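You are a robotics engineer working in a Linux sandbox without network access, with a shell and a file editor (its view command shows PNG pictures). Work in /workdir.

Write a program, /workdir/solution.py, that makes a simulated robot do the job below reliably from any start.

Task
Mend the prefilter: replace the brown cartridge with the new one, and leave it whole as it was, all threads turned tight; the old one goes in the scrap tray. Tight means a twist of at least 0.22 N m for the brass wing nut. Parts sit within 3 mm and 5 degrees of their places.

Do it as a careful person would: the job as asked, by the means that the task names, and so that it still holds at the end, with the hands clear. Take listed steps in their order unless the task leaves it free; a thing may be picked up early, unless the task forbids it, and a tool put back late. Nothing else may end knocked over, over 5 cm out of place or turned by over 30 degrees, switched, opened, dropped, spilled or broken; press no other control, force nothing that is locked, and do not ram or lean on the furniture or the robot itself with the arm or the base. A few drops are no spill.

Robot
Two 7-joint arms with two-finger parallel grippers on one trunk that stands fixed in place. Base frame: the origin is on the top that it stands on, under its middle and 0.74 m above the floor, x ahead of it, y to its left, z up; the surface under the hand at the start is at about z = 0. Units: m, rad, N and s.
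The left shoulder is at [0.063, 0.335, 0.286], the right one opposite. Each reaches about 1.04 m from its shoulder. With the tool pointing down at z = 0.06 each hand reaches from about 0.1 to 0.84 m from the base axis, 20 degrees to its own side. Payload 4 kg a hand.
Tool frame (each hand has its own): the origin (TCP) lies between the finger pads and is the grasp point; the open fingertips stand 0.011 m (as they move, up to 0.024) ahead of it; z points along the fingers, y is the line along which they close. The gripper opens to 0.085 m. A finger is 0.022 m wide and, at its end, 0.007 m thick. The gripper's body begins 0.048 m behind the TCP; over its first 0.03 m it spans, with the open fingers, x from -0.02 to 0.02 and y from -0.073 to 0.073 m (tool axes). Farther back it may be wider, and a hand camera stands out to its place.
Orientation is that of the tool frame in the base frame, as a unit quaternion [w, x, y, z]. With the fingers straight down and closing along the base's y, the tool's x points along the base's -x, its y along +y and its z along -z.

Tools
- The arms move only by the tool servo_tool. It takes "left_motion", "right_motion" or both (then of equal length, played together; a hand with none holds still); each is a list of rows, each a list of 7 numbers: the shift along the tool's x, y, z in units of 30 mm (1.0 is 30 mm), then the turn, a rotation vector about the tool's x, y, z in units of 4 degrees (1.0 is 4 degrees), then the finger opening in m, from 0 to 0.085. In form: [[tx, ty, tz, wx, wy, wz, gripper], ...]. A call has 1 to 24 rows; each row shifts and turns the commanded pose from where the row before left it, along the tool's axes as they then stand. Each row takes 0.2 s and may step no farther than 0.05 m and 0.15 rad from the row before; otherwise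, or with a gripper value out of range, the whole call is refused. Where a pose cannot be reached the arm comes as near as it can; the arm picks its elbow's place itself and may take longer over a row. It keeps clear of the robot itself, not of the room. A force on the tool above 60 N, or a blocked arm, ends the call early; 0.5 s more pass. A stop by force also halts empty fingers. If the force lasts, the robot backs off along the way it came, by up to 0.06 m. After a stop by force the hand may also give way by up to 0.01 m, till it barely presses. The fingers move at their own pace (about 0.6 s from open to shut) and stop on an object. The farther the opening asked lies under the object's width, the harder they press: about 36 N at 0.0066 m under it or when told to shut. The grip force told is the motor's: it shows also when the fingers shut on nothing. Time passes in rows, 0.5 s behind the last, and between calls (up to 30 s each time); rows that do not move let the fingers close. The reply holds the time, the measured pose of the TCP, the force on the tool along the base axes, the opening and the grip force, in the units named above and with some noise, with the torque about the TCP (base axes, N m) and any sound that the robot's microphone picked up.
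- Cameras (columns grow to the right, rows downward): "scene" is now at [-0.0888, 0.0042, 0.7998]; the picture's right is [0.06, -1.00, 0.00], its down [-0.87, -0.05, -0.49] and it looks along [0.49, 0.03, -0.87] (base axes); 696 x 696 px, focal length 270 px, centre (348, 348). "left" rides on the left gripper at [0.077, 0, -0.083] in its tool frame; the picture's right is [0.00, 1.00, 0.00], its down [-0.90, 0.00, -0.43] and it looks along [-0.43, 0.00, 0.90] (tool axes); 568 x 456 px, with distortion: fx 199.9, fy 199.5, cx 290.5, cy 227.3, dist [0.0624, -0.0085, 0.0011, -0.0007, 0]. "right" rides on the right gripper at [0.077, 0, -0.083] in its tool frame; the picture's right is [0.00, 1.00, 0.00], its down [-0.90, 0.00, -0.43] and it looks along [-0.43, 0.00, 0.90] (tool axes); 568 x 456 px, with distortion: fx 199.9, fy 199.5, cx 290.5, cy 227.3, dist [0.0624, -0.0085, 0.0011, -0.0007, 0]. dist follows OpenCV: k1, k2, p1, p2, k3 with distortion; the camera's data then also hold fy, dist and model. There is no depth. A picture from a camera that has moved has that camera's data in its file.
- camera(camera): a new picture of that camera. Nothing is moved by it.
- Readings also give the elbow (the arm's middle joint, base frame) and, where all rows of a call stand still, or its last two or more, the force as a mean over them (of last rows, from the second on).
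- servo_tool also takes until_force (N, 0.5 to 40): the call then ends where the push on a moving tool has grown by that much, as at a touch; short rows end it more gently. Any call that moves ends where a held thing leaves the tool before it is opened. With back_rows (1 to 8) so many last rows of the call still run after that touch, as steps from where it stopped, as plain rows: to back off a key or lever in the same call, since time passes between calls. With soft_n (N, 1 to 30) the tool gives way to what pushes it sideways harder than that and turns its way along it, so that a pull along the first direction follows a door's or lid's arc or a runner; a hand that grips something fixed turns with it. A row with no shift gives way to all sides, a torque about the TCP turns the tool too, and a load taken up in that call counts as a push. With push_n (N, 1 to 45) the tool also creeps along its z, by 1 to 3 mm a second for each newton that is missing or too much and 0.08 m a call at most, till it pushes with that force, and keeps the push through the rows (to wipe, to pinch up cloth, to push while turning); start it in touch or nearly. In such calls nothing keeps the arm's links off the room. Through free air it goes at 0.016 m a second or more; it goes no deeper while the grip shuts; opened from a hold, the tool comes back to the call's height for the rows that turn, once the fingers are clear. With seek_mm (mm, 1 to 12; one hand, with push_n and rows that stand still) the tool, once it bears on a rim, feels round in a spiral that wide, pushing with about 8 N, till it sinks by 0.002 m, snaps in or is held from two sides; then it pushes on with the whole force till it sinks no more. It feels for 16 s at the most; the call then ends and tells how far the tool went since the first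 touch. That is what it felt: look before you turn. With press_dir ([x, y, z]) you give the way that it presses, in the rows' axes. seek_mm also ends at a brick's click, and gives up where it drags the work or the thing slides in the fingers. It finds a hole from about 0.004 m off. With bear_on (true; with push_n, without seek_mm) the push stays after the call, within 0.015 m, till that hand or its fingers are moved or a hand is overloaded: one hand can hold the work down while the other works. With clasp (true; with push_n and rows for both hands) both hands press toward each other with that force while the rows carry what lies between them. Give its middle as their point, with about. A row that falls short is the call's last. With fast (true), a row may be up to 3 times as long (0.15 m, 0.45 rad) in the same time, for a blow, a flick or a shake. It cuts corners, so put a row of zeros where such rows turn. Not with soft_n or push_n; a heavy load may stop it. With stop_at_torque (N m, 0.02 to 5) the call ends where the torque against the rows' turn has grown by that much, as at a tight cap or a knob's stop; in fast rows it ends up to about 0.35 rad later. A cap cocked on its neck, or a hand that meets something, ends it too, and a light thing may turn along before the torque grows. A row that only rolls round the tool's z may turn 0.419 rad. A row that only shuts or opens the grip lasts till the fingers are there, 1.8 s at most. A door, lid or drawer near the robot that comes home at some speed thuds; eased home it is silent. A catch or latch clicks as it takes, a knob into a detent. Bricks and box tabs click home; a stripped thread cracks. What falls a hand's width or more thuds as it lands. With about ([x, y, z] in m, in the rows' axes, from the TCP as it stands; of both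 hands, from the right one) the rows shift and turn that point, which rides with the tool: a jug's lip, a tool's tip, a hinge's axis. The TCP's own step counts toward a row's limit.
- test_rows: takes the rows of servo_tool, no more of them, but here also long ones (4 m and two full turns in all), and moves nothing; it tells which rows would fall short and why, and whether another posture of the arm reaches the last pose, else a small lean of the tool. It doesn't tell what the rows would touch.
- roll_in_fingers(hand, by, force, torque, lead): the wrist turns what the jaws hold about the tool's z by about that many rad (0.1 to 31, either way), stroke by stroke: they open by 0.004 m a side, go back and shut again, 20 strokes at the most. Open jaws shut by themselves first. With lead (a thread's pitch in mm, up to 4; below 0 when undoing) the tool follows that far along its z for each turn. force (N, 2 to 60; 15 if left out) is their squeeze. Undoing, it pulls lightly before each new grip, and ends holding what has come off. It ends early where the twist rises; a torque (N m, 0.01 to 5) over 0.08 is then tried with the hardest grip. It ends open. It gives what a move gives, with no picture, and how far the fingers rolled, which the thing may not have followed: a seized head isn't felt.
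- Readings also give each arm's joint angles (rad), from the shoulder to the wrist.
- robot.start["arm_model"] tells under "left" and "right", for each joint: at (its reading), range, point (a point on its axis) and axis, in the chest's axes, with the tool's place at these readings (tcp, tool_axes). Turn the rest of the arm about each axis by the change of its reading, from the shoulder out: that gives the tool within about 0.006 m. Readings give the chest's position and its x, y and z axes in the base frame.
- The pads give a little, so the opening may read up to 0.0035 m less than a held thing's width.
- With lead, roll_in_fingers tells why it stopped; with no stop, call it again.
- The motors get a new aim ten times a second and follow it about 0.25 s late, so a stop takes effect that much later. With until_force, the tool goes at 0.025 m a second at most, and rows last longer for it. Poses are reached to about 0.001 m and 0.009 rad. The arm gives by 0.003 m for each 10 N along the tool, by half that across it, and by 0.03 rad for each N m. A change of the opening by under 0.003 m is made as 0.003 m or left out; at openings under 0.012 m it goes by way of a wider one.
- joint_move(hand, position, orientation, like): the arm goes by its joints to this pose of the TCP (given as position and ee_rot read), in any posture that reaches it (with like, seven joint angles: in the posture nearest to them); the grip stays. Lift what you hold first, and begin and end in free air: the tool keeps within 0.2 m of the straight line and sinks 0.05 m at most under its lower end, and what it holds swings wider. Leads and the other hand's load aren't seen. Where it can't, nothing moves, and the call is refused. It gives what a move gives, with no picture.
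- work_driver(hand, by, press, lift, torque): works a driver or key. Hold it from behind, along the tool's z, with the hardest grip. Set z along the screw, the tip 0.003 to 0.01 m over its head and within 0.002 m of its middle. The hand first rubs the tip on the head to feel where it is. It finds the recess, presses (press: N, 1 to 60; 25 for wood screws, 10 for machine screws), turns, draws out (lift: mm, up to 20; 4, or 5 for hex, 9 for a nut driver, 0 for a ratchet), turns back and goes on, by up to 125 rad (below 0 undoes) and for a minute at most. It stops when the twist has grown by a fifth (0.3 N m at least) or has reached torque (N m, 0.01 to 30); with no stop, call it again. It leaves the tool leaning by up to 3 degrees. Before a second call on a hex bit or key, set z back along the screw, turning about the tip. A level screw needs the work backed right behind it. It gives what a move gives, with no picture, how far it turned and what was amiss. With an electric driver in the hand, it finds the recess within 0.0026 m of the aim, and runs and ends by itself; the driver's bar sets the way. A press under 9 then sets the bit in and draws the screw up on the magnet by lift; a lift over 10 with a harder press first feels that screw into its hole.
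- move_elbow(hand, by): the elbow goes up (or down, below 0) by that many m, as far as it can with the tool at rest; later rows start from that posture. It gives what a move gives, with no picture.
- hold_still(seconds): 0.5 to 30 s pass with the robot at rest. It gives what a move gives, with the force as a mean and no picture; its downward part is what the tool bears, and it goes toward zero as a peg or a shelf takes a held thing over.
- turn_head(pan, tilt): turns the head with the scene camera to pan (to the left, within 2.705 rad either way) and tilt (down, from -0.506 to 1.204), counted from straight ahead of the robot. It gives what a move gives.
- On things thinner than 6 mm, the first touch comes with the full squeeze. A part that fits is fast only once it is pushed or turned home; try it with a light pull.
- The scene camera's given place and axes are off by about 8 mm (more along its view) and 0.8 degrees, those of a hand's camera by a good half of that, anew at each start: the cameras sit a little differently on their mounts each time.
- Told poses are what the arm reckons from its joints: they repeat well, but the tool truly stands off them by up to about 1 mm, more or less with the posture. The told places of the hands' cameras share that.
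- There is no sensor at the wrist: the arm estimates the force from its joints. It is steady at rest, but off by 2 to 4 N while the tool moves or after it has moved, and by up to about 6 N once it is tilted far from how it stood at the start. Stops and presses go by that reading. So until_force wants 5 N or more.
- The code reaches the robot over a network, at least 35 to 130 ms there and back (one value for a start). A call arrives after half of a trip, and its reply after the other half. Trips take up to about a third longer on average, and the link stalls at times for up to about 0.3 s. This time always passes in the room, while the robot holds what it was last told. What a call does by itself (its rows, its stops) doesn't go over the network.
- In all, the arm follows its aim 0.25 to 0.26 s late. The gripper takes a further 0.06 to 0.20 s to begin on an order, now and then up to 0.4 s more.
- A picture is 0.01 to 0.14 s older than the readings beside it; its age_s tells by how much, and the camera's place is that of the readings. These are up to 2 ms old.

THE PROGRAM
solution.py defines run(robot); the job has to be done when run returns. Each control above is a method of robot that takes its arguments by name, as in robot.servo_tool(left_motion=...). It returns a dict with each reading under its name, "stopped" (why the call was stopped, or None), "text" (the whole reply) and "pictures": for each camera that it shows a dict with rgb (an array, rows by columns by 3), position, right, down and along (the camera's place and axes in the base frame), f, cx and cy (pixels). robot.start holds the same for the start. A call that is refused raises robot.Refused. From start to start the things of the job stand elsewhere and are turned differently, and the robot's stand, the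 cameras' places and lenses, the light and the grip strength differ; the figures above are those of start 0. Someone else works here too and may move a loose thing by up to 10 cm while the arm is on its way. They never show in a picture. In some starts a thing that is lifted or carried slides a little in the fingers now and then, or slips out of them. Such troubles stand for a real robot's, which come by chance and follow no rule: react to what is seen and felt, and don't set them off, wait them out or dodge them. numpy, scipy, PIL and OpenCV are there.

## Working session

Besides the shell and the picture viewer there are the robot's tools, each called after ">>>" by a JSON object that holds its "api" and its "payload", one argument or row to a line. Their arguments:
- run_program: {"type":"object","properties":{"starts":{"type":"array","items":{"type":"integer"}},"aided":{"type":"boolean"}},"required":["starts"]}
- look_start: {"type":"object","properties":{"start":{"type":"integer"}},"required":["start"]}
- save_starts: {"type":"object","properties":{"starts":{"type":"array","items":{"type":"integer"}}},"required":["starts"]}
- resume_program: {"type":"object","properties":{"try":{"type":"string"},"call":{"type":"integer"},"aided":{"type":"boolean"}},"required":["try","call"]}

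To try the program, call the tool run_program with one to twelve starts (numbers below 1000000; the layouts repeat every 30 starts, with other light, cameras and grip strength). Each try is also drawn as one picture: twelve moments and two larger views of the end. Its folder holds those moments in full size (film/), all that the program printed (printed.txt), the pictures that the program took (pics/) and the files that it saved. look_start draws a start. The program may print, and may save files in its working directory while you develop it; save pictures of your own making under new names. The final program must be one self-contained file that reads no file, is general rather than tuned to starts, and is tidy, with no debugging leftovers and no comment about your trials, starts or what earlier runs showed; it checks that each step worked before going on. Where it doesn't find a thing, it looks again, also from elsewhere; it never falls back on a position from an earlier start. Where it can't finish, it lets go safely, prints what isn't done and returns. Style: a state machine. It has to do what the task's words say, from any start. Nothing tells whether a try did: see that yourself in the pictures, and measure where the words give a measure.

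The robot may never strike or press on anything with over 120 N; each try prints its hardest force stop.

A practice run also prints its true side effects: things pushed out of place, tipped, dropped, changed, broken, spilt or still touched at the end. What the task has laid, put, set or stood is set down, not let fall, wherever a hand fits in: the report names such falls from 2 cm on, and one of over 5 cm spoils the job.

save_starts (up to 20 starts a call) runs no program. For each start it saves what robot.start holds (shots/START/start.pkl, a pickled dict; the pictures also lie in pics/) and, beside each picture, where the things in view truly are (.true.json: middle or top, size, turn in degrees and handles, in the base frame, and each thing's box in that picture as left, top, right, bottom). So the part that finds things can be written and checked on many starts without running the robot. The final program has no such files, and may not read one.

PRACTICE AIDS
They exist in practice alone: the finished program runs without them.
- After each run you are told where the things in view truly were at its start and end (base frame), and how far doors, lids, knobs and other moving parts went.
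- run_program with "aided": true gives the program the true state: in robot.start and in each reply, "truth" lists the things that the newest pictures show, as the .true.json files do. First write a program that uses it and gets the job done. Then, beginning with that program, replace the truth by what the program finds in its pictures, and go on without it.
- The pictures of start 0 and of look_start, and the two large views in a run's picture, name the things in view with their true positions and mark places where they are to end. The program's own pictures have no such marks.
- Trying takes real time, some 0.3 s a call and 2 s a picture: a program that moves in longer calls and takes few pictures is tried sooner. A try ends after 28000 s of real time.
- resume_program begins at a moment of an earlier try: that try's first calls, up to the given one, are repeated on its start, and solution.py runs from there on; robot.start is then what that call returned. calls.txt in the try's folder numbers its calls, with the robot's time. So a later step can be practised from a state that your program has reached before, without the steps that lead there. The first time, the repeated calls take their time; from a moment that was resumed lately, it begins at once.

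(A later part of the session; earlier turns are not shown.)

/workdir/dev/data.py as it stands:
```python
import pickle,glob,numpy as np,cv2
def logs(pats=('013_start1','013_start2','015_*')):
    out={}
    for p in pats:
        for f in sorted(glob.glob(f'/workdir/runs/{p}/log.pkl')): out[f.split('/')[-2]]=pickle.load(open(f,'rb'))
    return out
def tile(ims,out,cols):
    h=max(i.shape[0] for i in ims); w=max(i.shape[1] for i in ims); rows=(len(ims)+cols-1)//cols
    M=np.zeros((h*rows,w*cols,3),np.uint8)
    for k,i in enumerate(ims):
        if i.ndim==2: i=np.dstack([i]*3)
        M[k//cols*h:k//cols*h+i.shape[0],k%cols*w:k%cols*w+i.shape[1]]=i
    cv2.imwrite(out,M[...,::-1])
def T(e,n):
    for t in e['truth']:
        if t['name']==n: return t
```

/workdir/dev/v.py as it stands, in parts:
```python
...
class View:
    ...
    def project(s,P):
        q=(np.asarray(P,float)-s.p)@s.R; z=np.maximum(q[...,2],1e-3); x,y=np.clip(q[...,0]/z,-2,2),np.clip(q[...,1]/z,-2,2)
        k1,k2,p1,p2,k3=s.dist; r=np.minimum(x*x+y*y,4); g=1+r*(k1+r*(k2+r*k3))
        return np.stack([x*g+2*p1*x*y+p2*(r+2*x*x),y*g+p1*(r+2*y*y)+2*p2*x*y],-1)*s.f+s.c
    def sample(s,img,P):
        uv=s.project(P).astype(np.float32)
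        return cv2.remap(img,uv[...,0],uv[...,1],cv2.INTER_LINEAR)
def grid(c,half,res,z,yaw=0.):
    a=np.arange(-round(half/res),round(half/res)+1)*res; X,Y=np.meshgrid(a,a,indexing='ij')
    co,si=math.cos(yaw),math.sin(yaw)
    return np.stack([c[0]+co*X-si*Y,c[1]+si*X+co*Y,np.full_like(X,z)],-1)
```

>>> {"api": "run_program", "payload": {
  "starts": [9,10,11,12,13,14,15,16,17,18,19,20],
  "aided": true
}}

```text
start 9: the program ran to its end; ended at 159 s after 64 calls; force stops 0; side effects: none; picture: runs/016_start9/film.png
truly, at the start (base frame, m): cartridge middle [0.272, -0.455, 0.055], turned -156.0 degrees; clear filter dome middle [0.26, -0.2, 0.119], turned -90.0 degrees; brass wing nut middle [0.26, -0.2, 0.204], turned -90.0 degrees; brown cartridge middle [0.26, -0.2, 0.108], turned -90.0 degrees; scrap top [0.24, 0.09, 0.004], turned -90.0 degrees; leaflet middle [0.514, -0.252, 0.133], turned -79.0 degrees
truly, at the end (base frame, m): 
off after 12 0.004999999999999977
  JM 148.8 ['heard: thud, thud', 'stopped (right hand): the held thing left the tool; the commanded pose is now the measured one'] [1.169, 0.225, 0.375, 1.278, -0.08, 1.662, 1.286]
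ERR SHORT right [0.43 0.07 0.3 ] [ 0.313  -0.0143  0.4116] 148.8 [ 0.313  -0.0143  0.4116] [0.3601 0.2702 0.4497]
brass win [0.313, -0.084, 0.012] 180
clear fil [0.26, -0.2, 0.119] 0
brown car [0.26, -0.2, 0.108] 0
cartridge [0.272, -0.455, 0.055] 0

start 10: the program ran to its end; ended at 420 s after 199 calls; force stops 0; side effects: none; picture: runs/016_start10/film.png
truly, at the start (base frame, m): cartridge middle [0.382, -0.225, 0.055], turned 154.0 degrees; clear filter dome middle [0.36, 0.0, 0.119], turned -90.0 degrees; brass wing nut middle [0.36, 0.0, 0.204], turned -90.0 degrees; brown cartridge middle [0.36, 0.0, 0.108], turned -90.0 degrees; scrap top [0.34, 0.29, 0.004], turned -90.0 degrees; scrap tray middle [0.34, 0.29, 0.015], turned -90.0 degrees; leaflet middle [0.612, -0.002, 0.133], turned -109.0 degrees; food tin middle [0.12, 0.02, 0.053], turned -97.0 degrees
truly, at the end (base frame, m): cartridge middle [0.36, 0.0, 0.108], turned 121.0 degrees; clear filter dome middle [0.36, 0.0, 0.119], turned -90.0 degrees; brass wing nut middle [0.36, 0.0, 0.204], turned 132.0 degrees; brown cartridge middle [0.341, 0.29, 0.059], turned -51.0 degrees; scrap top [0.34, 0.29, 0.004], turned -90.0 degrees; leaflet middle [0.612, -0.002, 0.133], turned -109.0 degrees; food tin middle [0.12, 0.02, 0.053], turned -97.0 degrees; scrap tray middle [0.34, 0.29, 0.015], turned -90.0 degrees
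off after 12 0.003400000000000014
new stop [-0.2  0.4 -0.5]
dome2 stop [0.  0.1 0. ]
nut2 stop [-0.1  0.1 -0.7]
  NOTE 414.7 ['stopped in row 5 (right hand): the torque grew by the amount asked; the commanded pose is now the measured one']
tight after 13 1.12 -0.01 0.0187
[0.36, 0.0, 0.204]

start 11: the program ran to its end; ended at 415 s after 197 calls; force stops 0; side effects: none; picture: runs/016_start11/film.png
truly, at the start (base frame, m): cartridge middle [0.379, -0.148, 0.055], turned 88.0 degrees; clear filter dome middle [0.255, -0.028, 0.119], turned -45.0 degrees; brass wing nut middle [0.255, -0.028, 0.204], turned -45.0 degrees; brown cartridge middle [0.255, -0.028, 0.108], turned -45.0 degrees; scrap top [0.035, 0.163, 0.004], turned -45.0 degrees; leaflet middle [0.368, 0.267, 0.133], turned -49.0 degrees
truly, at the end (base frame, m): cartridge middle [0.255, -0.028, 0.108], turned 121.0 degrees; clear filter dome middle [0.254, -0.029, 0.119], turned -60.0 degrees; brass wing nut middle [0.255, -0.028, 0.204], turned -40.0 degrees; brown cartridge middle [0.035, 0.164, 0.059], turned 8.0 degrees; leaflet middle [0.368, 0.267, 0.133], turned -49.0 degrees; food tin middle [0.071, -0.184, 0.053], turned -52.0 degrees; scrap tray middle [0.035, 0.163, 0.015], turned -45.0 degrees
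off after 12 0.0040999999999999925
new stop [-0.5 -0.2  0.2]
MOVED at low clear filter dome [ 0.33  -0.299] [ 0.342 -0.234]
dome2 stop [ 0.5  0.2 34.8]
  NOTE 257.6 ['the right tool went since the first touch: [-0.004, 0.0, -0.035]', 'stopped in row 2 (right hand): it sank and bears again, or is held from two sides; the commanded pose is now the measured one']
dome2 seek [-3.2  0.6 -0.3]
nut2 stop [-0.2 -1.  -0.7]
  NOTE 408.6 ['stopped in row 5 (right hand): the torque grew by the amount asked; the commanded pose is now the measured one']
tight after 13 1.07 0.04 0.0183
[0.255, -0.028, 0.204]

start 12: the program ran to its end; ended at 392 s after 193 calls; force stops 0; side effects: none; picture: runs/016_start12/film.png
truly, at the start (base frame, m): cartridge middle [0.455, -0.226, 0.055], turned -55.0 degrees; clear filter dome middle [0.36, -0.1, 0.119], turned -90.0 degrees; brass wing nut middle [0.36, -0.1, 0.204], turned -90.0 degrees; brown cartridge middle [0.36, -0.1, 0.108], turned -90.0 degrees; scrap top [0.34, 0.19, 0.004], turned -90.0 degrees; scrap tray middle [0.34, 0.19, 0.015], turned -90.0 degrees
truly, at the end (base frame, m): cartridge middle [0.361, -0.1, 0.108], turned -95.0 degrees; clear filter dome middle [0.36, -0.099, 0.119], turned -89.0 degrees; brass wing nut middle [0.36, -0.1, 0.204], turned -54.0 degrees; brown cartridge middle [0.341, 0.189, 0.059], turned -62.0 degrees; scrap top [0.34, 0.19, 0.004], turned -90.0 degrees; food tin middle [0.12, -0.08, 0.053], turned -97.0 degrees; leaflet middle [0.645, -0.134, 0.133], turned -99.0 degrees; scrap tray middle [0.34, 0.19, 0.015], turned -90.0 degrees
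off after 12 0.005299999999999999
new stop [0.3 0.6 0.1]
dome2 stop [-0.4  0.3  0.2]
nut2 stop [ 0.  -0.2 -0.8]
  NOTE 386.6 ['stopped in row 4 (right hand): the torque grew by the amount asked; the commanded pose is now the measured one']
tight after 13 1.0 0.03 0.0185
[0.36, -0.1, 0.204]

start 13: the program ran to its end; ended at 416 s after 197 calls; force stops 0; side effects: none; picture: runs/016_start13/film.png
truly, at the start (base frame, m): cartridge middle [0.175, -0.154, 0.055], turned -31.0 degrees; clear filter dome middle [0.31, -0.15, 0.119], turned -90.0 degrees; brass wing nut middle [0.31, -0.15, 0.204], turned -90.0 degrees; brown cartridge middle [0.31, -0.15, 0.108], turned -90.0 degrees; scrap top [0.29, 0.14, 0.004], turned -90.0 degrees; leaflet middle [0.604, -0.14, 0.133], turned -97.0 degrees; scrap tray middle [0.29, 0.14, 0.015], turned -90.0 degrees
truly, at the end (base frame, m): cartridge middle [0.31, -0.151, 0.108], turned -69.0 degrees; clear filter dome middle [0.31, -0.15, 0.119], turned -75.0 degrees; brass wing nut middle [0.31, -0.15, 0.204], turned -55.0 degrees; brown cartridge middle [0.29, 0.14, 0.059], turned -67.0 degrees; food tin middle [0.07, -0.13, 0.053], turned -97.0 degrees; leaflet middle [0.604, -0.14, 0.133], turned -97.0 degrees; scrap tray middle [0.29, 0.14, 0.015], turned -90.0 degrees
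off after 12 0.00470000000000001
  JM 144.6 [] [-0.588, 0.026, -0.429, 1.861, 0.014, 1.257, 1.393]
SLIDE nut_carried 146.4 [ 0. -0.  2.] tilt 0 o 0.0175
  JM 157.1 [] [0.222, 0.019, -0.407, 1.799, 0.012, 1.323, 1.489]
new stop [-0.5 -0.3  0.1]
dome2 stop [ 0.   0.7 -0.5]
nut2 stop [ 0.2  0.1 -1. ]
  NOTE 410.7 ['stopped in row 4 (right hand): the torque grew by the amount asked; the commanded pose is now the measured one']
tight after 13 0.92 0.09 0.0189
[0.31, -0.15, 0.204]

start 14: the program ran to its end; ended at 234 s after 118 calls; force stops 0; side effects: none; picture: runs/016_start14/film.png
truly, at the start (base frame, m): cartridge middle [0.401, -0.104, 0.055], turned -138.0 degrees; clear filter dome middle [0.255, -0.028, 0.119], turned -45.0 degrees; brass wing nut middle [0.255, -0.028, 0.204], turned -45.0 degrees; brown cartridge middle [0.255, -0.028, 0.108], turned -45.0 degrees; scrap top [0.035, 0.163, 0.004], turned -45.0 degrees; leaflet middle [0.373, 0.223, 0.133], turned -63.0 degrees
truly, at the end (base frame, m): cartridge middle [0.5, -0.008, 0.025], turned -61.0 degrees; clear filter dome middle [0.55, -0.06, 0.074], turned 166.0 degrees; brass wing nut middle [0.32, -0.24, 0.012], turned -80.0 degrees; brown cartridge middle [0.034, 0.163, 0.059], turned 8.0 degrees; leaflet middle [0.373, 0.224, 0.133], turned -63.0 degrees
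off after 12 0.00470000000000001
  JM 217.4 ['heard: thud, thud', 'stopped (right hand): the held thing left the tool; the commanded pose is now the measured one'] [0.578, 0.229, -0.054, 1.504, 0.012, 1.412, -0.96]
ERR SHORT right [ 0.255 -0.028  0.335] [ 0.3882 -0.0943  0.3355] 217.4 [ 0.3882 -0.0943  0.3355] [0.3599 0.2702 0.4503]
brass win [0.32, -0.24, 0.012] 0
clear fil [0.55, -0.06, 0.074] 0
brown car [0.034, 0.163, 0.059] 0
cartridge [0.5, -0.008, 0.025] 90

start 15: the program ran to its end; ended at 190 s after 92 calls; force stops 0; side effects: none; picture: runs/016_start15/film.png
truly, at the start (base frame, m): cartridge middle [0.437, -0.369, 0.055], turned 80.0 degrees; clear filter dome middle [0.36, 0.0, 0.119], turned -90.0 degrees; brass wing nut middle [0.36, 0.0, 0.204], turned -90.0 degrees; brown cartridge middle [0.36, 0.0, 0.108], turned -90.0 degrees; scrap top [0.34, 0.29, 0.004], turned -90.0 degrees; leaflet middle [0.672, -0.094, 0.133], turned -98.0 degrees; scrap tray middle [0.34, 0.29, 0.015], turned -90.0 degrees; food tin middle [0.12, 0.02, 0.053], turned -97.0 degrees
truly, at the end (base frame, m): cartridge middle [0.437, -0.369, 0.055], turned 80.0 degrees; clear filter dome middle [0.43, -0.22, 0.074], turned -127.0 degrees; brass wing nut middle [0.229, -0.12, 0.012], turned -14.0 degrees; brown cartridge middle [0.361, 0.0, 0.108], turned -83.0 degrees; scrap top [0.34, 0.29, 0.004], turned -90.0 degrees; scrap tray middle [0.34, 0.29, 0.015], turned -90.0 degrees
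off after 12 0.005299999999999999
SLIDE nut_carried 140.2 [-1. -0.  2.] tilt 0 o 0.0175
  NOTE 178.6 ['stopped in row 4 (left hand): the held thing left the tool; the commanded pose is now the measured one']
ERR SLIP 178.6 [ 0.3603 -0.4502  0.4002] [0.3597 0.0004 0.2722]
brass win [0.229, -0.12, 0.012] 0
clear fil [0.43, -0.22, 0.074] 0
brown car [0.361, 0.0, 0.108] 0
cartridge [0.437, -0.369, 0.055] 0

start 16: the program ran to its end; ended at 234 s after 114 calls; force stops 0; side effects: none; picture: runs/016_start16/film.png
truly, at the start (base frame, m): cartridge middle [0.066, -0.196, 0.055], turned 103.0 degrees; clear filter dome middle [0.21, -0.15, 0.119], turned -90.0 degrees; brass wing nut middle [0.21, -0.15, 0.204], turned -90.0 degrees; brown cartridge middle [0.21, -0.15, 0.108], turned -90.0 degrees; scrap top [0.19, 0.14, 0.004], turned -90.0 degrees; leaflet middle [0.519, -0.132, 0.133], turned -81.0 degrees
truly, at the end (base frame, m): cartridge middle [0.066, -0.196, 0.055], turned 103.0 degrees; clear filter dome middle [0.31, -0.45, 0.074], turned -171.0 degrees; brass wing nut middle [0.329, -0.301, 0.012], turned -69.0 degrees; brown cartridge middle [0.19, 0.14, 0.059], turned -71.0 degrees; leaflet middle [0.519, -0.132, 0.133], turned -81.0 degrees
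off after 12 0.0040999999999999925
  NOTE 220.0 ['right hand out of reach, approached as far as the arm can: row 5 (row 5: joint 4 at its end (1 is at the shoulder); short by 0.021 m and 0.0 rad)']
  NOTE 220.8 ['right hand out of reach, approached as far as the arm can: row 1 (row 1: joint 4 at its end (1 is at the shoulder); short by 0.019 m and 0.0 rad)']
ERR SHORT right [ 0.066 -0.196  0.156] [ 0.0659 -0.1958  0.1753] 220.8 [ 0.0659 -0.1958  0.1753] [0.36   0.2699 0.4501]
brass win [0.329, -0.301, 0.012] 0
clear fil [0.31, -0.45, 0.074] 0
brown car [0.19, 0.14, 0.059] 0
cartridge [0.066, -0.196, 0.055] 0

start 17: the program ran to its end; ended at 394 s after 194 calls; force stops 0; side effects: none; picture: runs/016_start17/film.png
truly, at the start (base frame, m): cartridge middle [0.392, -0.11, 0.055], turned -59.0 degrees; clear filter dome middle [0.219, 0.007, 0.119], turned -45.0 degrees; brass wing nut middle [0.219, 0.007, 0.204], turned -45.0 degrees; brown cartridge middle [0.219, 0.007, 0.108], turned -45.0 degrees; scrap top [0.0, 0.198, 0.004], turned -45.0 degrees; leaflet middle [0.416, 0.263, 0.133], turned -41.0 degrees
truly, at the end (base frame, m): cartridge middle [0.219, 0.008, 0.108], turned -22.0 degrees; clear filter dome middle [0.219, 0.007, 0.119], turned -34.0 degrees; brass wing nut middle [0.219, 0.007, 0.204], turned -25.0 degrees; brown cartridge middle [0.001, 0.197, 0.059], turned 15.0 degrees; leaflet middle [0.416, 0.263, 0.133], turned -41.0 degrees; food tin middle [0.035, -0.148, 0.053], turned -52.0 degrees
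off after 12 0.00470000000000001
new stop [0.2 0.6 0. ]
dome2 stop [ 0.6  0.6 -0.4]
nut2 stop [-0.2  0.1 -0.8]
  NOTE 389.4 ['stopped in row 4 (right hand): the torque grew by the amount asked; the commanded pose is now the measured one']
tight after 13 1.0 0.07 0.0189
[0.219, 0.007, 0.204]

start 18: the program ran to its end; ended at 413 s after 194 calls; force stops 0; side effects: none; picture: runs/016_start18/film.png
truly, at the start (base frame, m): cartridge middle [0.456, -0.231, 0.055], turned -19.0 degrees; clear filter dome middle [0.36, -0.1, 0.119], turned -90.0 degrees; brass wing nut middle [0.36, -0.1, 0.204], turned -90.0 degrees; brown cartridge middle [0.36, -0.1, 0.108], turned -90.0 degrees; scrap top [0.34, 0.19, 0.004], turned -90.0 degrees; scrap tray middle [0.34, 0.19, 0.015], turned -90.0 degrees; food tin middle [0.12, -0.08, 0.053], turned -97.0 degrees
truly, at the end (base frame, m): cartridge middle [0.361, -0.1, 0.108], turned -47.0 degrees; clear filter dome middle [0.361, -0.1, 0.119], turned -89.0 degrees; brass wing nut middle [0.36, -0.1, 0.204], turned -53.0 degrees; brown cartridge middle [0.341, 0.19, 0.059], turned -62.0 degrees; scrap top [0.34, 0.19, 0.004], turned -90.0 degrees; food tin middle [0.12, -0.08, 0.053], turned -97.0 degrees; leaflet middle [0.658, -0.204, 0.133], turned -74.0 degrees; scrap tray middle [0.34, 0.19, 0.015], turned -90.0 degrees
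off after 12 0.004500000000000004
new stop [ 0.4 -0.2  0. ]
dome2 stop [ 0.2  0.3 17.6]
  NOTE 254.8 ['the right tool went since the first touch: [0.0012, -0.001, -0.018]', 'stopped in row 2 (right hand): it sank and bears again, or is held from two sides; the commanded pose is now the measured one']
dome2 seek [ 1.4 -0.5 -0.4]
nut2 stop [-0.3  0.3 -0.9]
  NOTE 406.8 ['stopped in row 4 (right hand): the torque grew by the amount asked; the commanded pose is now the measured one']
tight after 13 0.96 -0.04 0.0188
[0.36, -0.1, 0.204]

start 19: the program ran to its end; ended at 248 s after 144 calls; force stops 0; side effects: none; picture: runs/016_start19/film.png
truly, at the start (base frame, m): cartridge middle [0.389, -0.246, 0.055], turned -61.0 degrees; clear filter dome middle [0.36, -0.1, 0.119], turned -90.0 degrees; brass wing nut middle [0.36, -0.1, 0.204], turned -90.0 degrees; brown cartridge middle [0.36, -0.1, 0.108], turned -90.0 degrees; scrap top [0.34, 0.19, 0.004], turned -90.0 degrees; leaflet middle [0.617, -0.017, 0.133], turned -75.0 degrees; scrap tray middle [0.34, 0.19, 0.015], turned -90.0 degrees; food tin middle [0.12, -0.08, 0.053], turned -97.0 degrees
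truly, at the end (base frame, m): cartridge middle [0.36, -0.1, 0.108], turned -26.0 degrees; clear filter dome middle [0.451, -0.228, 0.038], turned -132.0 degrees; brass wing nut middle [0.445, -0.385, 0.012], turned 22.0 degrees; brown cartridge middle [0.34, 0.19, 0.059], turned -62.0 degrees; scrap top [0.34, 0.19, 0.004], turned -90.0 degrees
off after 12 0.0050000000000000044
new stop [0.6 0.3 0. ]
  JM 237.5 ['heard: thud', 'stopped (right hand): the held thing left the tool; the commanded pose is now the measured one'] [0.408, 0.112, -0.093, 1.511, 0.012, 1.52, 1.464]
ERR SHORT right [ 0.36  -0.1    0.375] [ 0.3767 -0.1605  0.3782] 237.5 [ 0.3767 -0.1605  0.3782] [0.3604 0.2698 0.4501]
brass win [0.445, -0.385, 0.012] 0
clear fil [0.451, -0.228, 0.038] 90
brown car [0.34, 0.19, 0.059] 0
cartridge [0.36, -0.1, 0.108] 0

start 20: the program ran to its end; ended at 151 s after 60 calls; force stops 0; side effects: none; picture: runs/016_start20/film.png
truly, at the start (base frame, m): cartridge middle [0.244, -0.111, 0.055], turned 123.0 degrees; clear filter dome middle [0.219, 0.007, 0.119], turned -45.0 degrees; brass wing nut middle [0.219, 0.007, 0.204], turned -45.0 degrees; brown cartridge middle [0.219, 0.007, 0.108], turned -45.0 degrees; scrap top [0.0, 0.198, 0.004], turned -45.0 degrees; leaflet middle [0.503, 0.128, 0.133], turned -42.0 degrees
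truly, at the end (base frame, m): cartridge middle [0.244, -0.111, 0.055], turned 123.0 degrees; clear filter dome middle [0.219, 0.007, 0.119], turned -45.0 degrees; brass wing nut middle [0.364, -0.042, 0.009], turned -77.0 degrees; brown cartridge middle [0.219, 0.007, 0.108], turned -45.0 degrees; scrap top [0.0, 0.198, 0.004], turned -45.0 degrees; leaflet middle [0.503, 0.128, 0.133], turned -42.0 degrees
off after 12 0.004500000000000004
  JM 139.4 ['heard: thud', 'stopped (right hand): the held thing left the tool; the commanded pose is now the measured one'] [0.375, 0.283, -0.482, 1.684, 0.141, 1.21, 1.326]
ERR SHORT right [ 0.42 -0.11  0.3 ] [ 0.3492 -0.0618  0.2707] 139.4 [ 0.3492 -0.0618  0.2707] [0.3596 0.27   0.4499]
brass win [0.364, -0.042, 0.009] 90
clear fil [0.219, 0.007, 0.119] 0
brown car [0.219, 0.007, 0.108] 0
cartridge [0.244, -0.111, 0.055] 0
```

```bash
cd /workdir; python -c "
import sys; sys.path.insert(0,'dev')
from data import *; from v import *
Ls=logs(('016_start9','016_start14','016_start19','016_start20'))
ims=[]
for k,l in Ls.items():
  es=[e for e in l if e['tag'].startswith('slip')]
  for i in (0,5): ims.append(es[i]['pic']['rgb'])
  ims.append(es[3]['pic']['rgb'][200:504,160:539].repeat(3,0).repeat(3,1)[::2,::2])
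tile(ims,'dev/m1.png',3)
"
```

```text
(no output)
```

View /workdir/dev/m1.png

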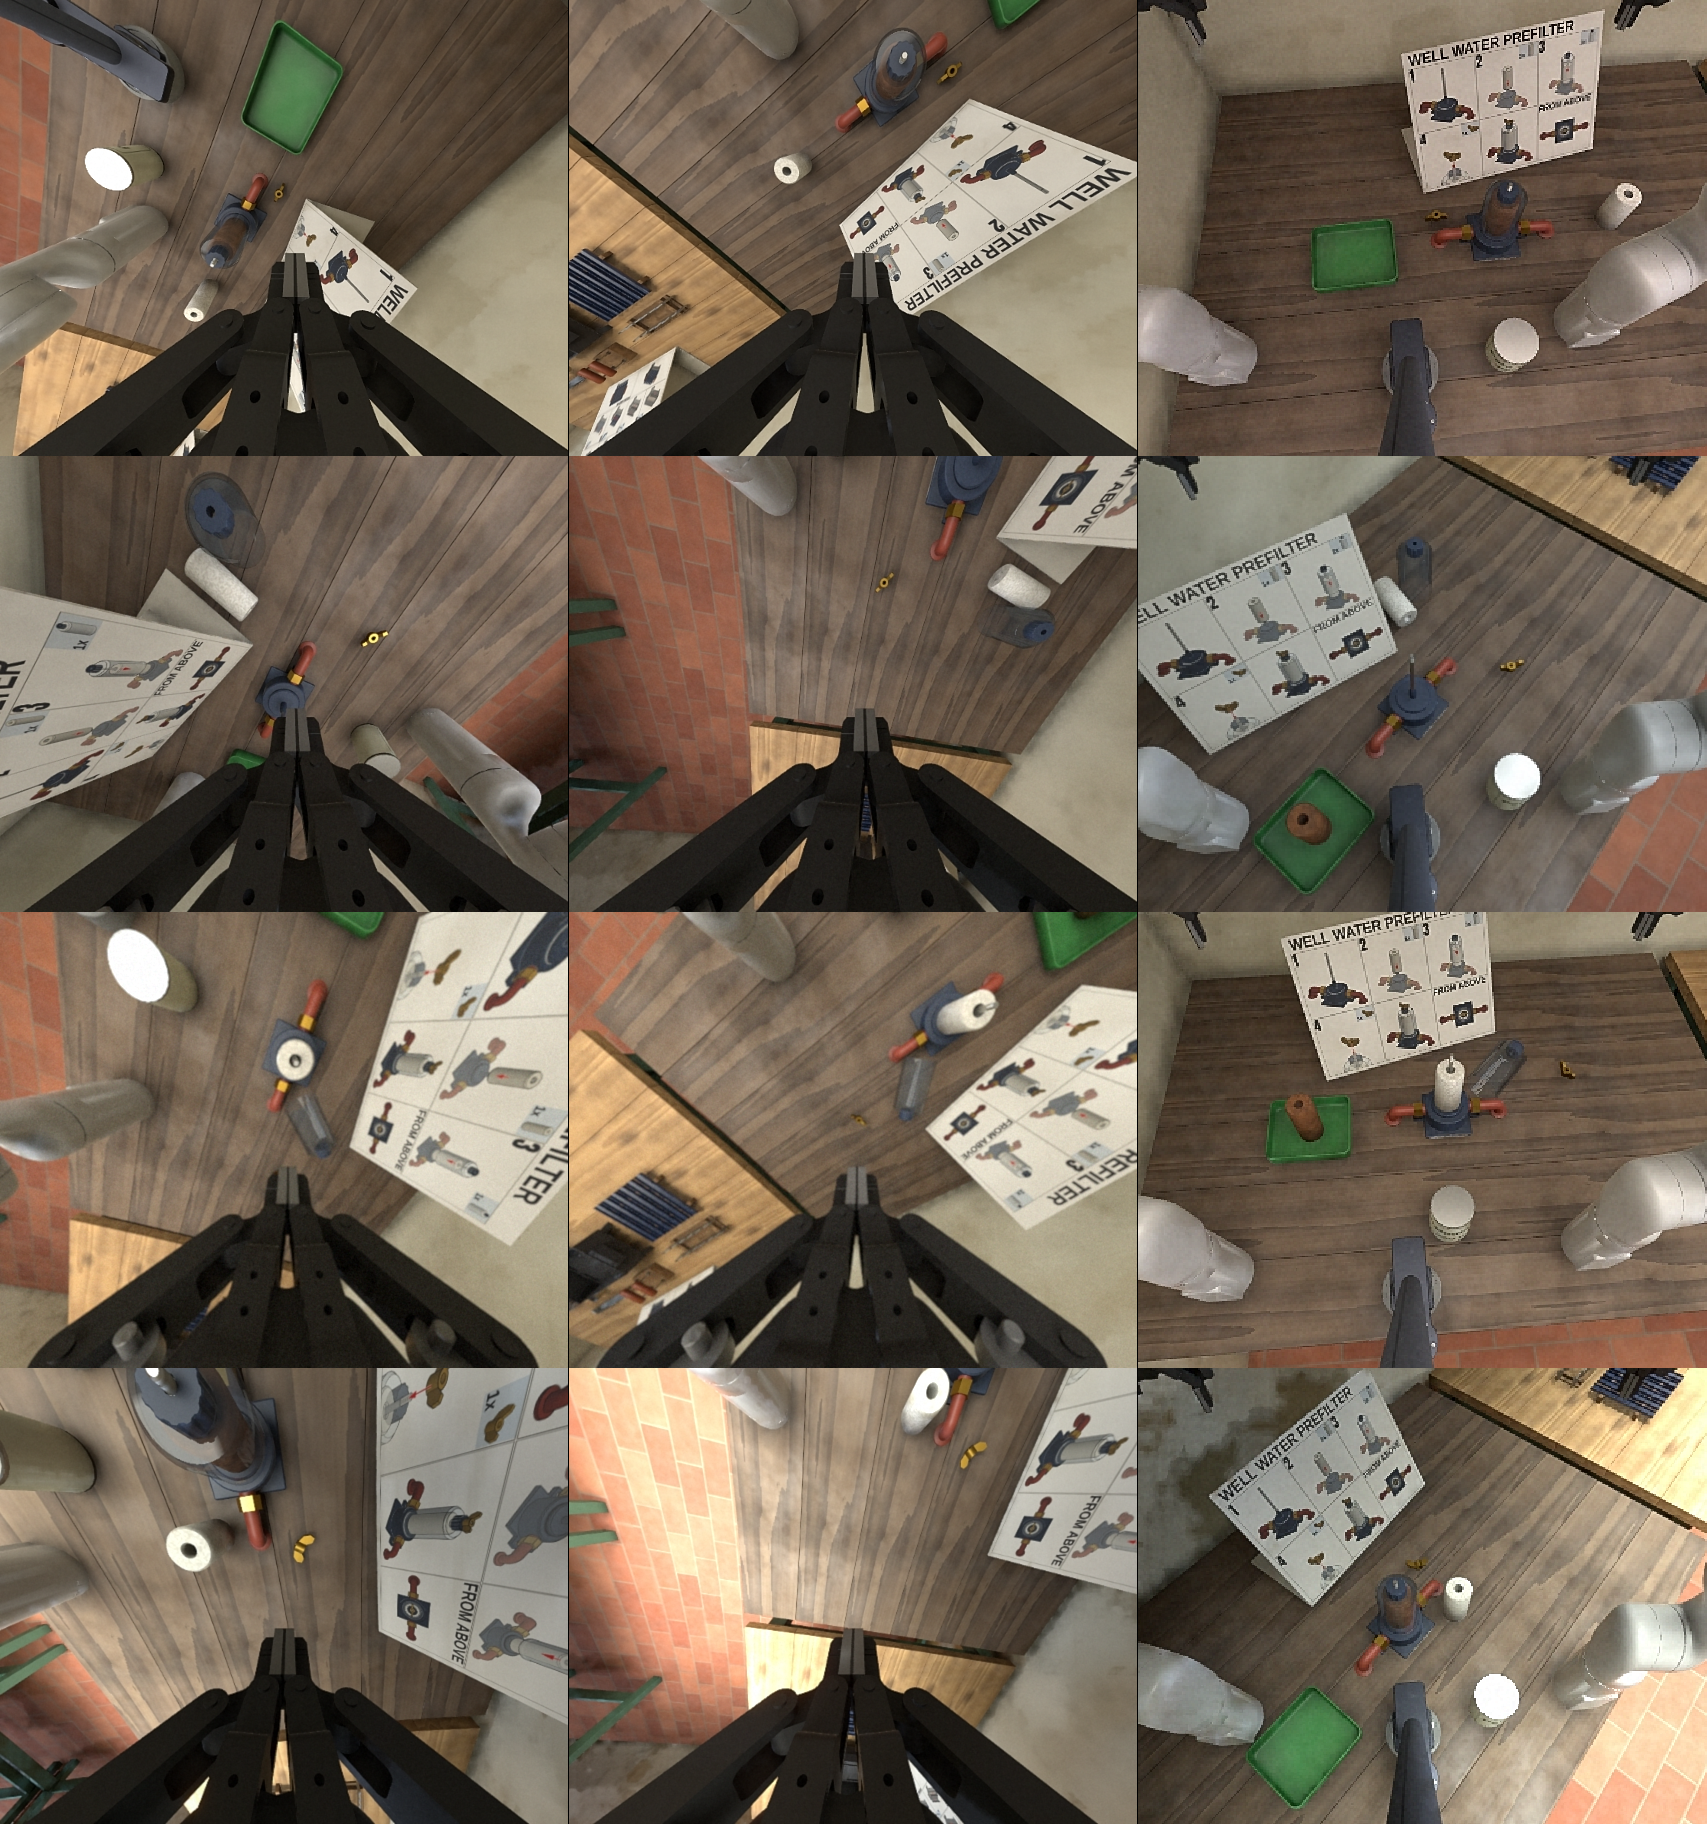

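```bash
cd /workdir; python -c "
import pickle,numpy as np
np.set_printoptions(precision=4,suppress=True)
s=pickle.load(open('shots/0/start.pkl','rb')); print(s.keys())
for h in ('left','right'):
  m=s['arm_model'][h]
  for k,v in m.items():
    if isinstance(v,list) and isinstance(v[0],dict):
      for j in v: print(j)
    else: print(k,v)
for i in range(1,30,4):
  s=pickle.load(open(f'shots/{i}/start.pkl','rb')); print(s['chest position'],s['arm_model']['right']['joints'][1]['point'] if 'joints' in s['arm_model']['right'] else '',s['left_position'],s['right_position'],s['pictures']['right']['f'],s['pictures']['scene']['f'])
"
cat > dev/c1.py <<'E'
import sys; sys.path.insert(0,'dev')
from data import *; from v import *
Ls=logs(('013_start1','013_start2','015_*','016_*'))
def feat(rgb):
    l=np.log(cv2.GaussianBlur(rgb.astype(np.float32),(0,0),0.8)+4)
    return np.dstack([l[...,1],l[...,0]-l[...,1],l[...,1]-l[...,2]])
np.set_printoptions(precision=2,suppress=True,linewidth=200)
for k,l in Ls.items():
    TT={}
    for e in l[:10][::-1]:
        for t in e['truth']: TT[t['name']]=t
    c=np.array(TT['brass wing nut']['centre']); a=math.radians(TT['brass wing nut']['yaw']); u=np.array([math.cos(a),math.sin(a),0])
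    out=k
    for e in (l[0],l[3],l[7]):
        v=View(e['pic']); F=feat(v.rgb); G=grid(c,0.25,0.005,0); uv=v.project(G); ok=(uv[...,0]>0)&(uv[...,0]<v.rgb.shape[1])&(uv[...,1]>0)&(uv[...,1]<(v.rgb.shape[0] if e['cam']=='scene' else 260))
        w=np.median(v.sample(F,G)[ok],0); out+=f' | {w}'
        if e is l[3]:
            for n,P in (('red',c*[1,1,0]+u*0.095+[0,0,.035]),('red',c*[1,1,0]-u*0.095+[0,0,.035]),('blue',c*[1,1,0]+u*0.04+np.array([-u[1],u[0],0])*.04+[0,0,.03]),('wh',np.array(TT['cartridge']['centre'])+[0.017,0,0.055])):
                out+=f' {n}{v.sample(F,P[None,None])[0,0]-w}'
    print(out)
E
python dev/c1.py
```

```text
dict_keys(['stopped', 'text', 'time_s', 'left_position', 'left_ee_rot', 'left_ft_force', 'left_wrist_torque', 'left_opening', 'left_grasp_force', 'left_joint angles', 'left_elbow', 'right_position', 'right_ee_rot', 'right_ft_force', 'right_wrist_torque', 'right_opening', 'right_grasp_force', 'right_joint angles', 'right_elbow', 'chest position', 'chest axes', 'head pan, tilt', 'pictures', 'arm_model'])
at [0.51557, 0.22899, -0.23894, 1.40324, 0.05358, 1.51704, 2.39197]
range [[-3.05433, 3.05433], [-2.19911, 2.19911], [-3.05433, 3.05433], [0.03491, 2.53073], [-3.05433, 3.05433], [-2.04204, 2.04204], [-3.05433, 3.05433]]
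point [[0.06, 0.33, -0.1283], [0.0626, 0.3347, 0.0], [0.1073, 0.3167, 0.2049], [0.1446, 0.2885, 0.4102], [0.2923, 0.1417, 0.399], [0.3695, 0.0694, 0.3932], [0.3691, 0.0694, 0.2257]]
axis [[0.0, 0.0, -1.0], [0.493, 0.87, 0.0], [0.1975, -0.1119, 0.9739], [0.6795, 0.7317, -0.0537], [0.7296, -0.6817, -0.0551], [0.6827, 0.7307, -0.0003], [-0.0012, 0.0007, -1.0]]
slides [False, False, False, False, False, False, False]
tcp [0.369, 0.0695, 0.0837]
tool_axes [[-1.0, 0.0018, 0.0012], [0.0018, 1.0, 0.0007], [-0.0012, 0.0007, -1.0]]
at [1.51163, -0.18099, 0.86725, 1.52402, 0.1391, 1.73451, 2.51083]
range [[-3.05433, 3.05433], [-2.19911, 2.19911], [-3.05433, 3.05433], [0.03491, 2.53073], [-3.05433, 3.05433], [-2.04204, 2.04204], [-3.05433, 3.05433]]
point [[0.06, -0.33, -0.1283], [0.0654, -0.3303, 0.0], [0.0695, -0.3685, 0.207], [0.0634, -0.4013, 0.4148], [0.2258, -0.2752, 0.4495], [0.3102, -0.2135, 0.4667], [0.31, -0.2133, 0.2993]]
axis [[0.0, 0.0, 1.0], [-0.9983, 0.0591, 0.0], [0.0106, 0.1797, -0.9837], [-0.6014, 0.7871, 0.1373], [-0.7975, -0.5811, -0.1624], [-0.5889, 0.8082, 0.0005], [0.0008, 0.0, 1.0]]
slides [False, False, False, False, False, False, False]
tcp [0.3098, -0.2133, 0.1572]
tool_axes [[-1.0, 0.0011, 0.0008], [0.0011, 1.0, 0.0], [-0.0008, 0.0, -1.0]]
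[0.0, 0.0, 0.2859]  [0.3678, 0.0756, 0.4331] [0.3359, -0.1681, 0.4375] 199.9 291.0
[-0.0, 0.0001, 0.2858]  [0.3346, 0.1722, 0.4027] [0.4273, -0.1716, 0.3701] 199.9 268.7
[0.0001, 0.0002, 0.2858]  [0.4544, -0.0687, 0.37] [0.3187, -0.4401, 0.3924] 199.9 275.1
[-0.0001, 0.0, 0.2858]  [0.4597, 0.0063, 0.3705] [0.259, -0.2728, 0.4893] 199.9 354.4
[0.0, -0.0002, 0.2857]  [0.3217, 0.194, 0.4677] [0.3653, -0.0899, 0.3698] 199.9 312.8
[0.0, 0.0, 0.2859]  [0.3595, 0.1111, 0.37] [0.3319, -0.1758, 0.431] 199.9 293.8
[0.0001, 0.0001, 0.2858]  [0.3309, 0.1792, 0.4371] [0.3595, -0.1115, 0.3698] 199.9 305.5
[0.0001, -0.0002, 0.2859]  [0.3649, 0.0927, 0.4207] [0.2972, -0.2306, 0.4364] 199.9 311.1
013_start1 | [4.8  0.13 0.18] | [4.83 0.17 0.2 ] red[-0.19  0.41  0.01] red[-0.18  0.46  0.04] blue[-0.95 -0.19 -0.25] wh[ 0.73 -0.17 -0.19] | [4.72 0.17 0.2 ]
013_start2 | [4.49 0.17 0.19] | [4.52 0.18 0.19] red[ 0.05  0.37 -0.03] red[-0.05  0.42  0.01] blue[-0.3  -0.12 -0.25] wh[ 0.94 -0.13 -0.09] | [4.51 0.18 0.18]
015_start3 | [4.59 0.18 0.18] | [4.88 0.13 0.15] red[-0.53  0.44  0.05] red[-0.49  0.49  0.09] blue[-0.37  0.06 -0.  ] wh[ 0.25 -0.07 -0.04] | [4.72 0.13 0.15]
015_start4 | [4.47 0.12 0.13] | [4.46 0.06 0.1 ] red[ 0.08  0.39 -0.02] red[-0.03  0.44  0.  ] blue[-0.25 -0.06 -0.15] wh[ 0.93 -0.11 -0.07] | [4.51 0.05 0.1 ]
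015_start5 | [4.5  0.19 0.21] | [4.62 0.17 0.2 ] red[-0.01  0.42 -0.02] red[0.04 0.38 0.  ] blue[-0.52 -0.11 -0.17] wh[ 0.8  -0.13 -0.09] | [4.5  0.17 0.19]
015_start6 | [4.68 0.13 0.14] | [4.76 0.09 0.1 ] red[ 0.06  0.38 -0.03] red[-0.03  0.4  -0.01] blue[-0.32 -0.17 -0.27] wh[ 0.6  -0.09 -0.1 ] | [4.89 0.09 0.09]
015_start7 | [4.37 0.18 0.19] | [4.41 0.16 0.16] red[ 0.06  0.39 -0.03] red[0.01 0.44 0.03] blue[-0.2  -0.08 -0.14] wh[ 0.93 -0.13 -0.08] | [4.21 0.17 0.17]
015_start8 | [4.42 0.16 0.18] | [4.42 0.12 0.22] red[-0.27  0.52  0.06] red[-0.32  0.51  0.1 ] blue[-0.15 -0.01 -0.09] wh[ 0.71 -0.11 -0.07] | [4.42 0.12 0.21]
016_start10 | [4.45 0.16 0.19] | [4.27 0.17 0.2 ] red[ 0.12  0.35 -0.04] red[-0.02  0.43  0.02] blue[-0.45 -0.13 -0.18] wh[ 0.9  -0.13 -0.09] | [4.29 0.17 0.2 ]
016_start11 | [4.52 0.23 0.24] | [4.42 0.17 0.23] red[-0.17  0.46  0.01] red[-0.15  0.46  0.03] blue[-0.28 -0.19 -0.26] wh[ 0.9  -0.12 -0.09] | [4.39 0.17 0.23]
016_start12 | [4.6  0.17 0.21] | [4.75 0.13 0.17] red[-0.38  0.54  0.09] red[-0.34  0.53  0.1 ] blue[-0.23 -0.2  -0.25] wh[ 0.72 -0.12 -0.08] | [4.74 0.13 0.18]
016_start13 | [4.68 0.17 0.17] | [4.63 0.18 0.18] red[-0.01  0.41  0.  ] red[-0.19  0.48  0.03] blue[-0.34 -0.18 -0.23] wh[ 0.9  -0.15 -0.08] | [4.55 0.18 0.18]
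016_start14 | [4.45 0.09 0.11] | [4.41 0.15 0.14] red[ 0.1   0.36 -0.03] red[-0.13  0.44  0.01] blue[-0.35 -0.18 -0.23] wh[ 0.9  -0.12 -0.07] | [4.42 0.15 0.15]
016_start15 | [4.4  0.16 0.2 ] | [4.39 0.13 0.19] red[-0.26  0.53  0.08] red[-0.34  0.53  0.09] blue[-0.28 -0.23 -0.3 ] wh[ 0.94 -0.13 -0.09] | [4.54 0.13 0.19]
016_start16 | [4.73 0.12 0.09] | [4.66 0.07 0.08] red[ 0.12  0.34 -0.03] red[0.01 0.41 0.  ] blue[-0.54 -0.16 -0.21] wh[ 0.89 -0.1  -0.08] | [4.64 0.07 0.08]
016_start17 | [4.76 0.14 0.22] | [4.64 0.16 0.21] red[ 0.06  0.39 -0.04] red[-0.01  0.44  0.01] blue[-0.62 -0.15 -0.22] wh[ 0.81 -0.15 -0.16] | [4.57 0.16 0.21]
016_start18 | [4.6  0.17 0.18] | [4.69 0.2  0.2 ] red[ 0.01  0.41 -0.01] red[-0.07  0.46  0.03] blue[-0.34 -0.16 -0.19] wh[ 0.85 -0.19 -0.12] | [4.59 0.2  0.2 ]
016_start19 | [4.45 0.18 0.2 ] | [4.51 0.16 0.19] red[-0.11  0.45 -0.03] red[-0.21  0.53  0.1 ] blue[-0.4  -0.13 -0.2 ] wh[ 0.84 -0.12 -0.1 ] | [4.61 0.16 0.19]
016_start20 | [4.63 0.11 0.17] | [4.58 0.13 0.16] red[-0.14  0.45  0.04] red[-0.26  0.52  0.06] blue[-0.52 -0.16 -0.21] wh[ 0.95 -0.13 -0.09] | [4.6  0.13 0.17]
016_start9 | [4.28 0.21 0.18] | [4.46 0.16 0.18] red[ 0.    0.4  -0.02] red[-0.05  0.41  0.  ] blue[-0.28 -0.2  -0.25] wh[ 0.98 -0.12 -0.08] | [4.46 0.16 0.18]
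```

```bash
cd /workdir; cat > dev/c2.py <<'E'
import sys; sys.path.insert(0,'dev')
from data import *; from v import *
Ls=logs(('013_start1','015_start3','015_start4','015_start6','016_start16','016_start20'))
def feat(rgb):
    l=np.log(cv2.GaussianBlur(rgb.astype(np.float32),(0,0),1.0)+4)
    return np.dstack([l[...,1],l[...,0]-l[...,1],l[...,1]-l[...,2]])
ims=[]
for k,l in Ls.items():
    c=np.array(T(l[3],'brass wing nut')['centre'])
    for e in (l[0],l[3]):
        v=View(e['pic']); F=feat(v.rgb); G=grid(c,0.25,0.005,0); uv=v.project(G); ok=(uv[...,0]>0)&(uv[...,0]<v.rgb.shape[1])&(uv[...,1]>0)&(uv[...,1]<(v.rgb.shape[0] if e['cam']=='scene' else 260))
        w=np.median(v.sample(F,G)[ok],0); F=F-w
        G=grid([0.3,-0.1],0.5,0.0036,0)[::-1,::-1]
        ims.append(v.sample(v.rgb,G)); f=v.sample(F,G)
        ims.append(np.clip(128+f[...,0]*128,0,255).astype(np.uint8))
        ims.append(np.clip(128+np.dstack([f[...,1]*600,0*f[...,1],-f[...,2]*600]),0,255).astype(np.uint8))
tile(ims,'dev/m1.png',6)
E
python dev/c2.py
```

```text
(no output)
```

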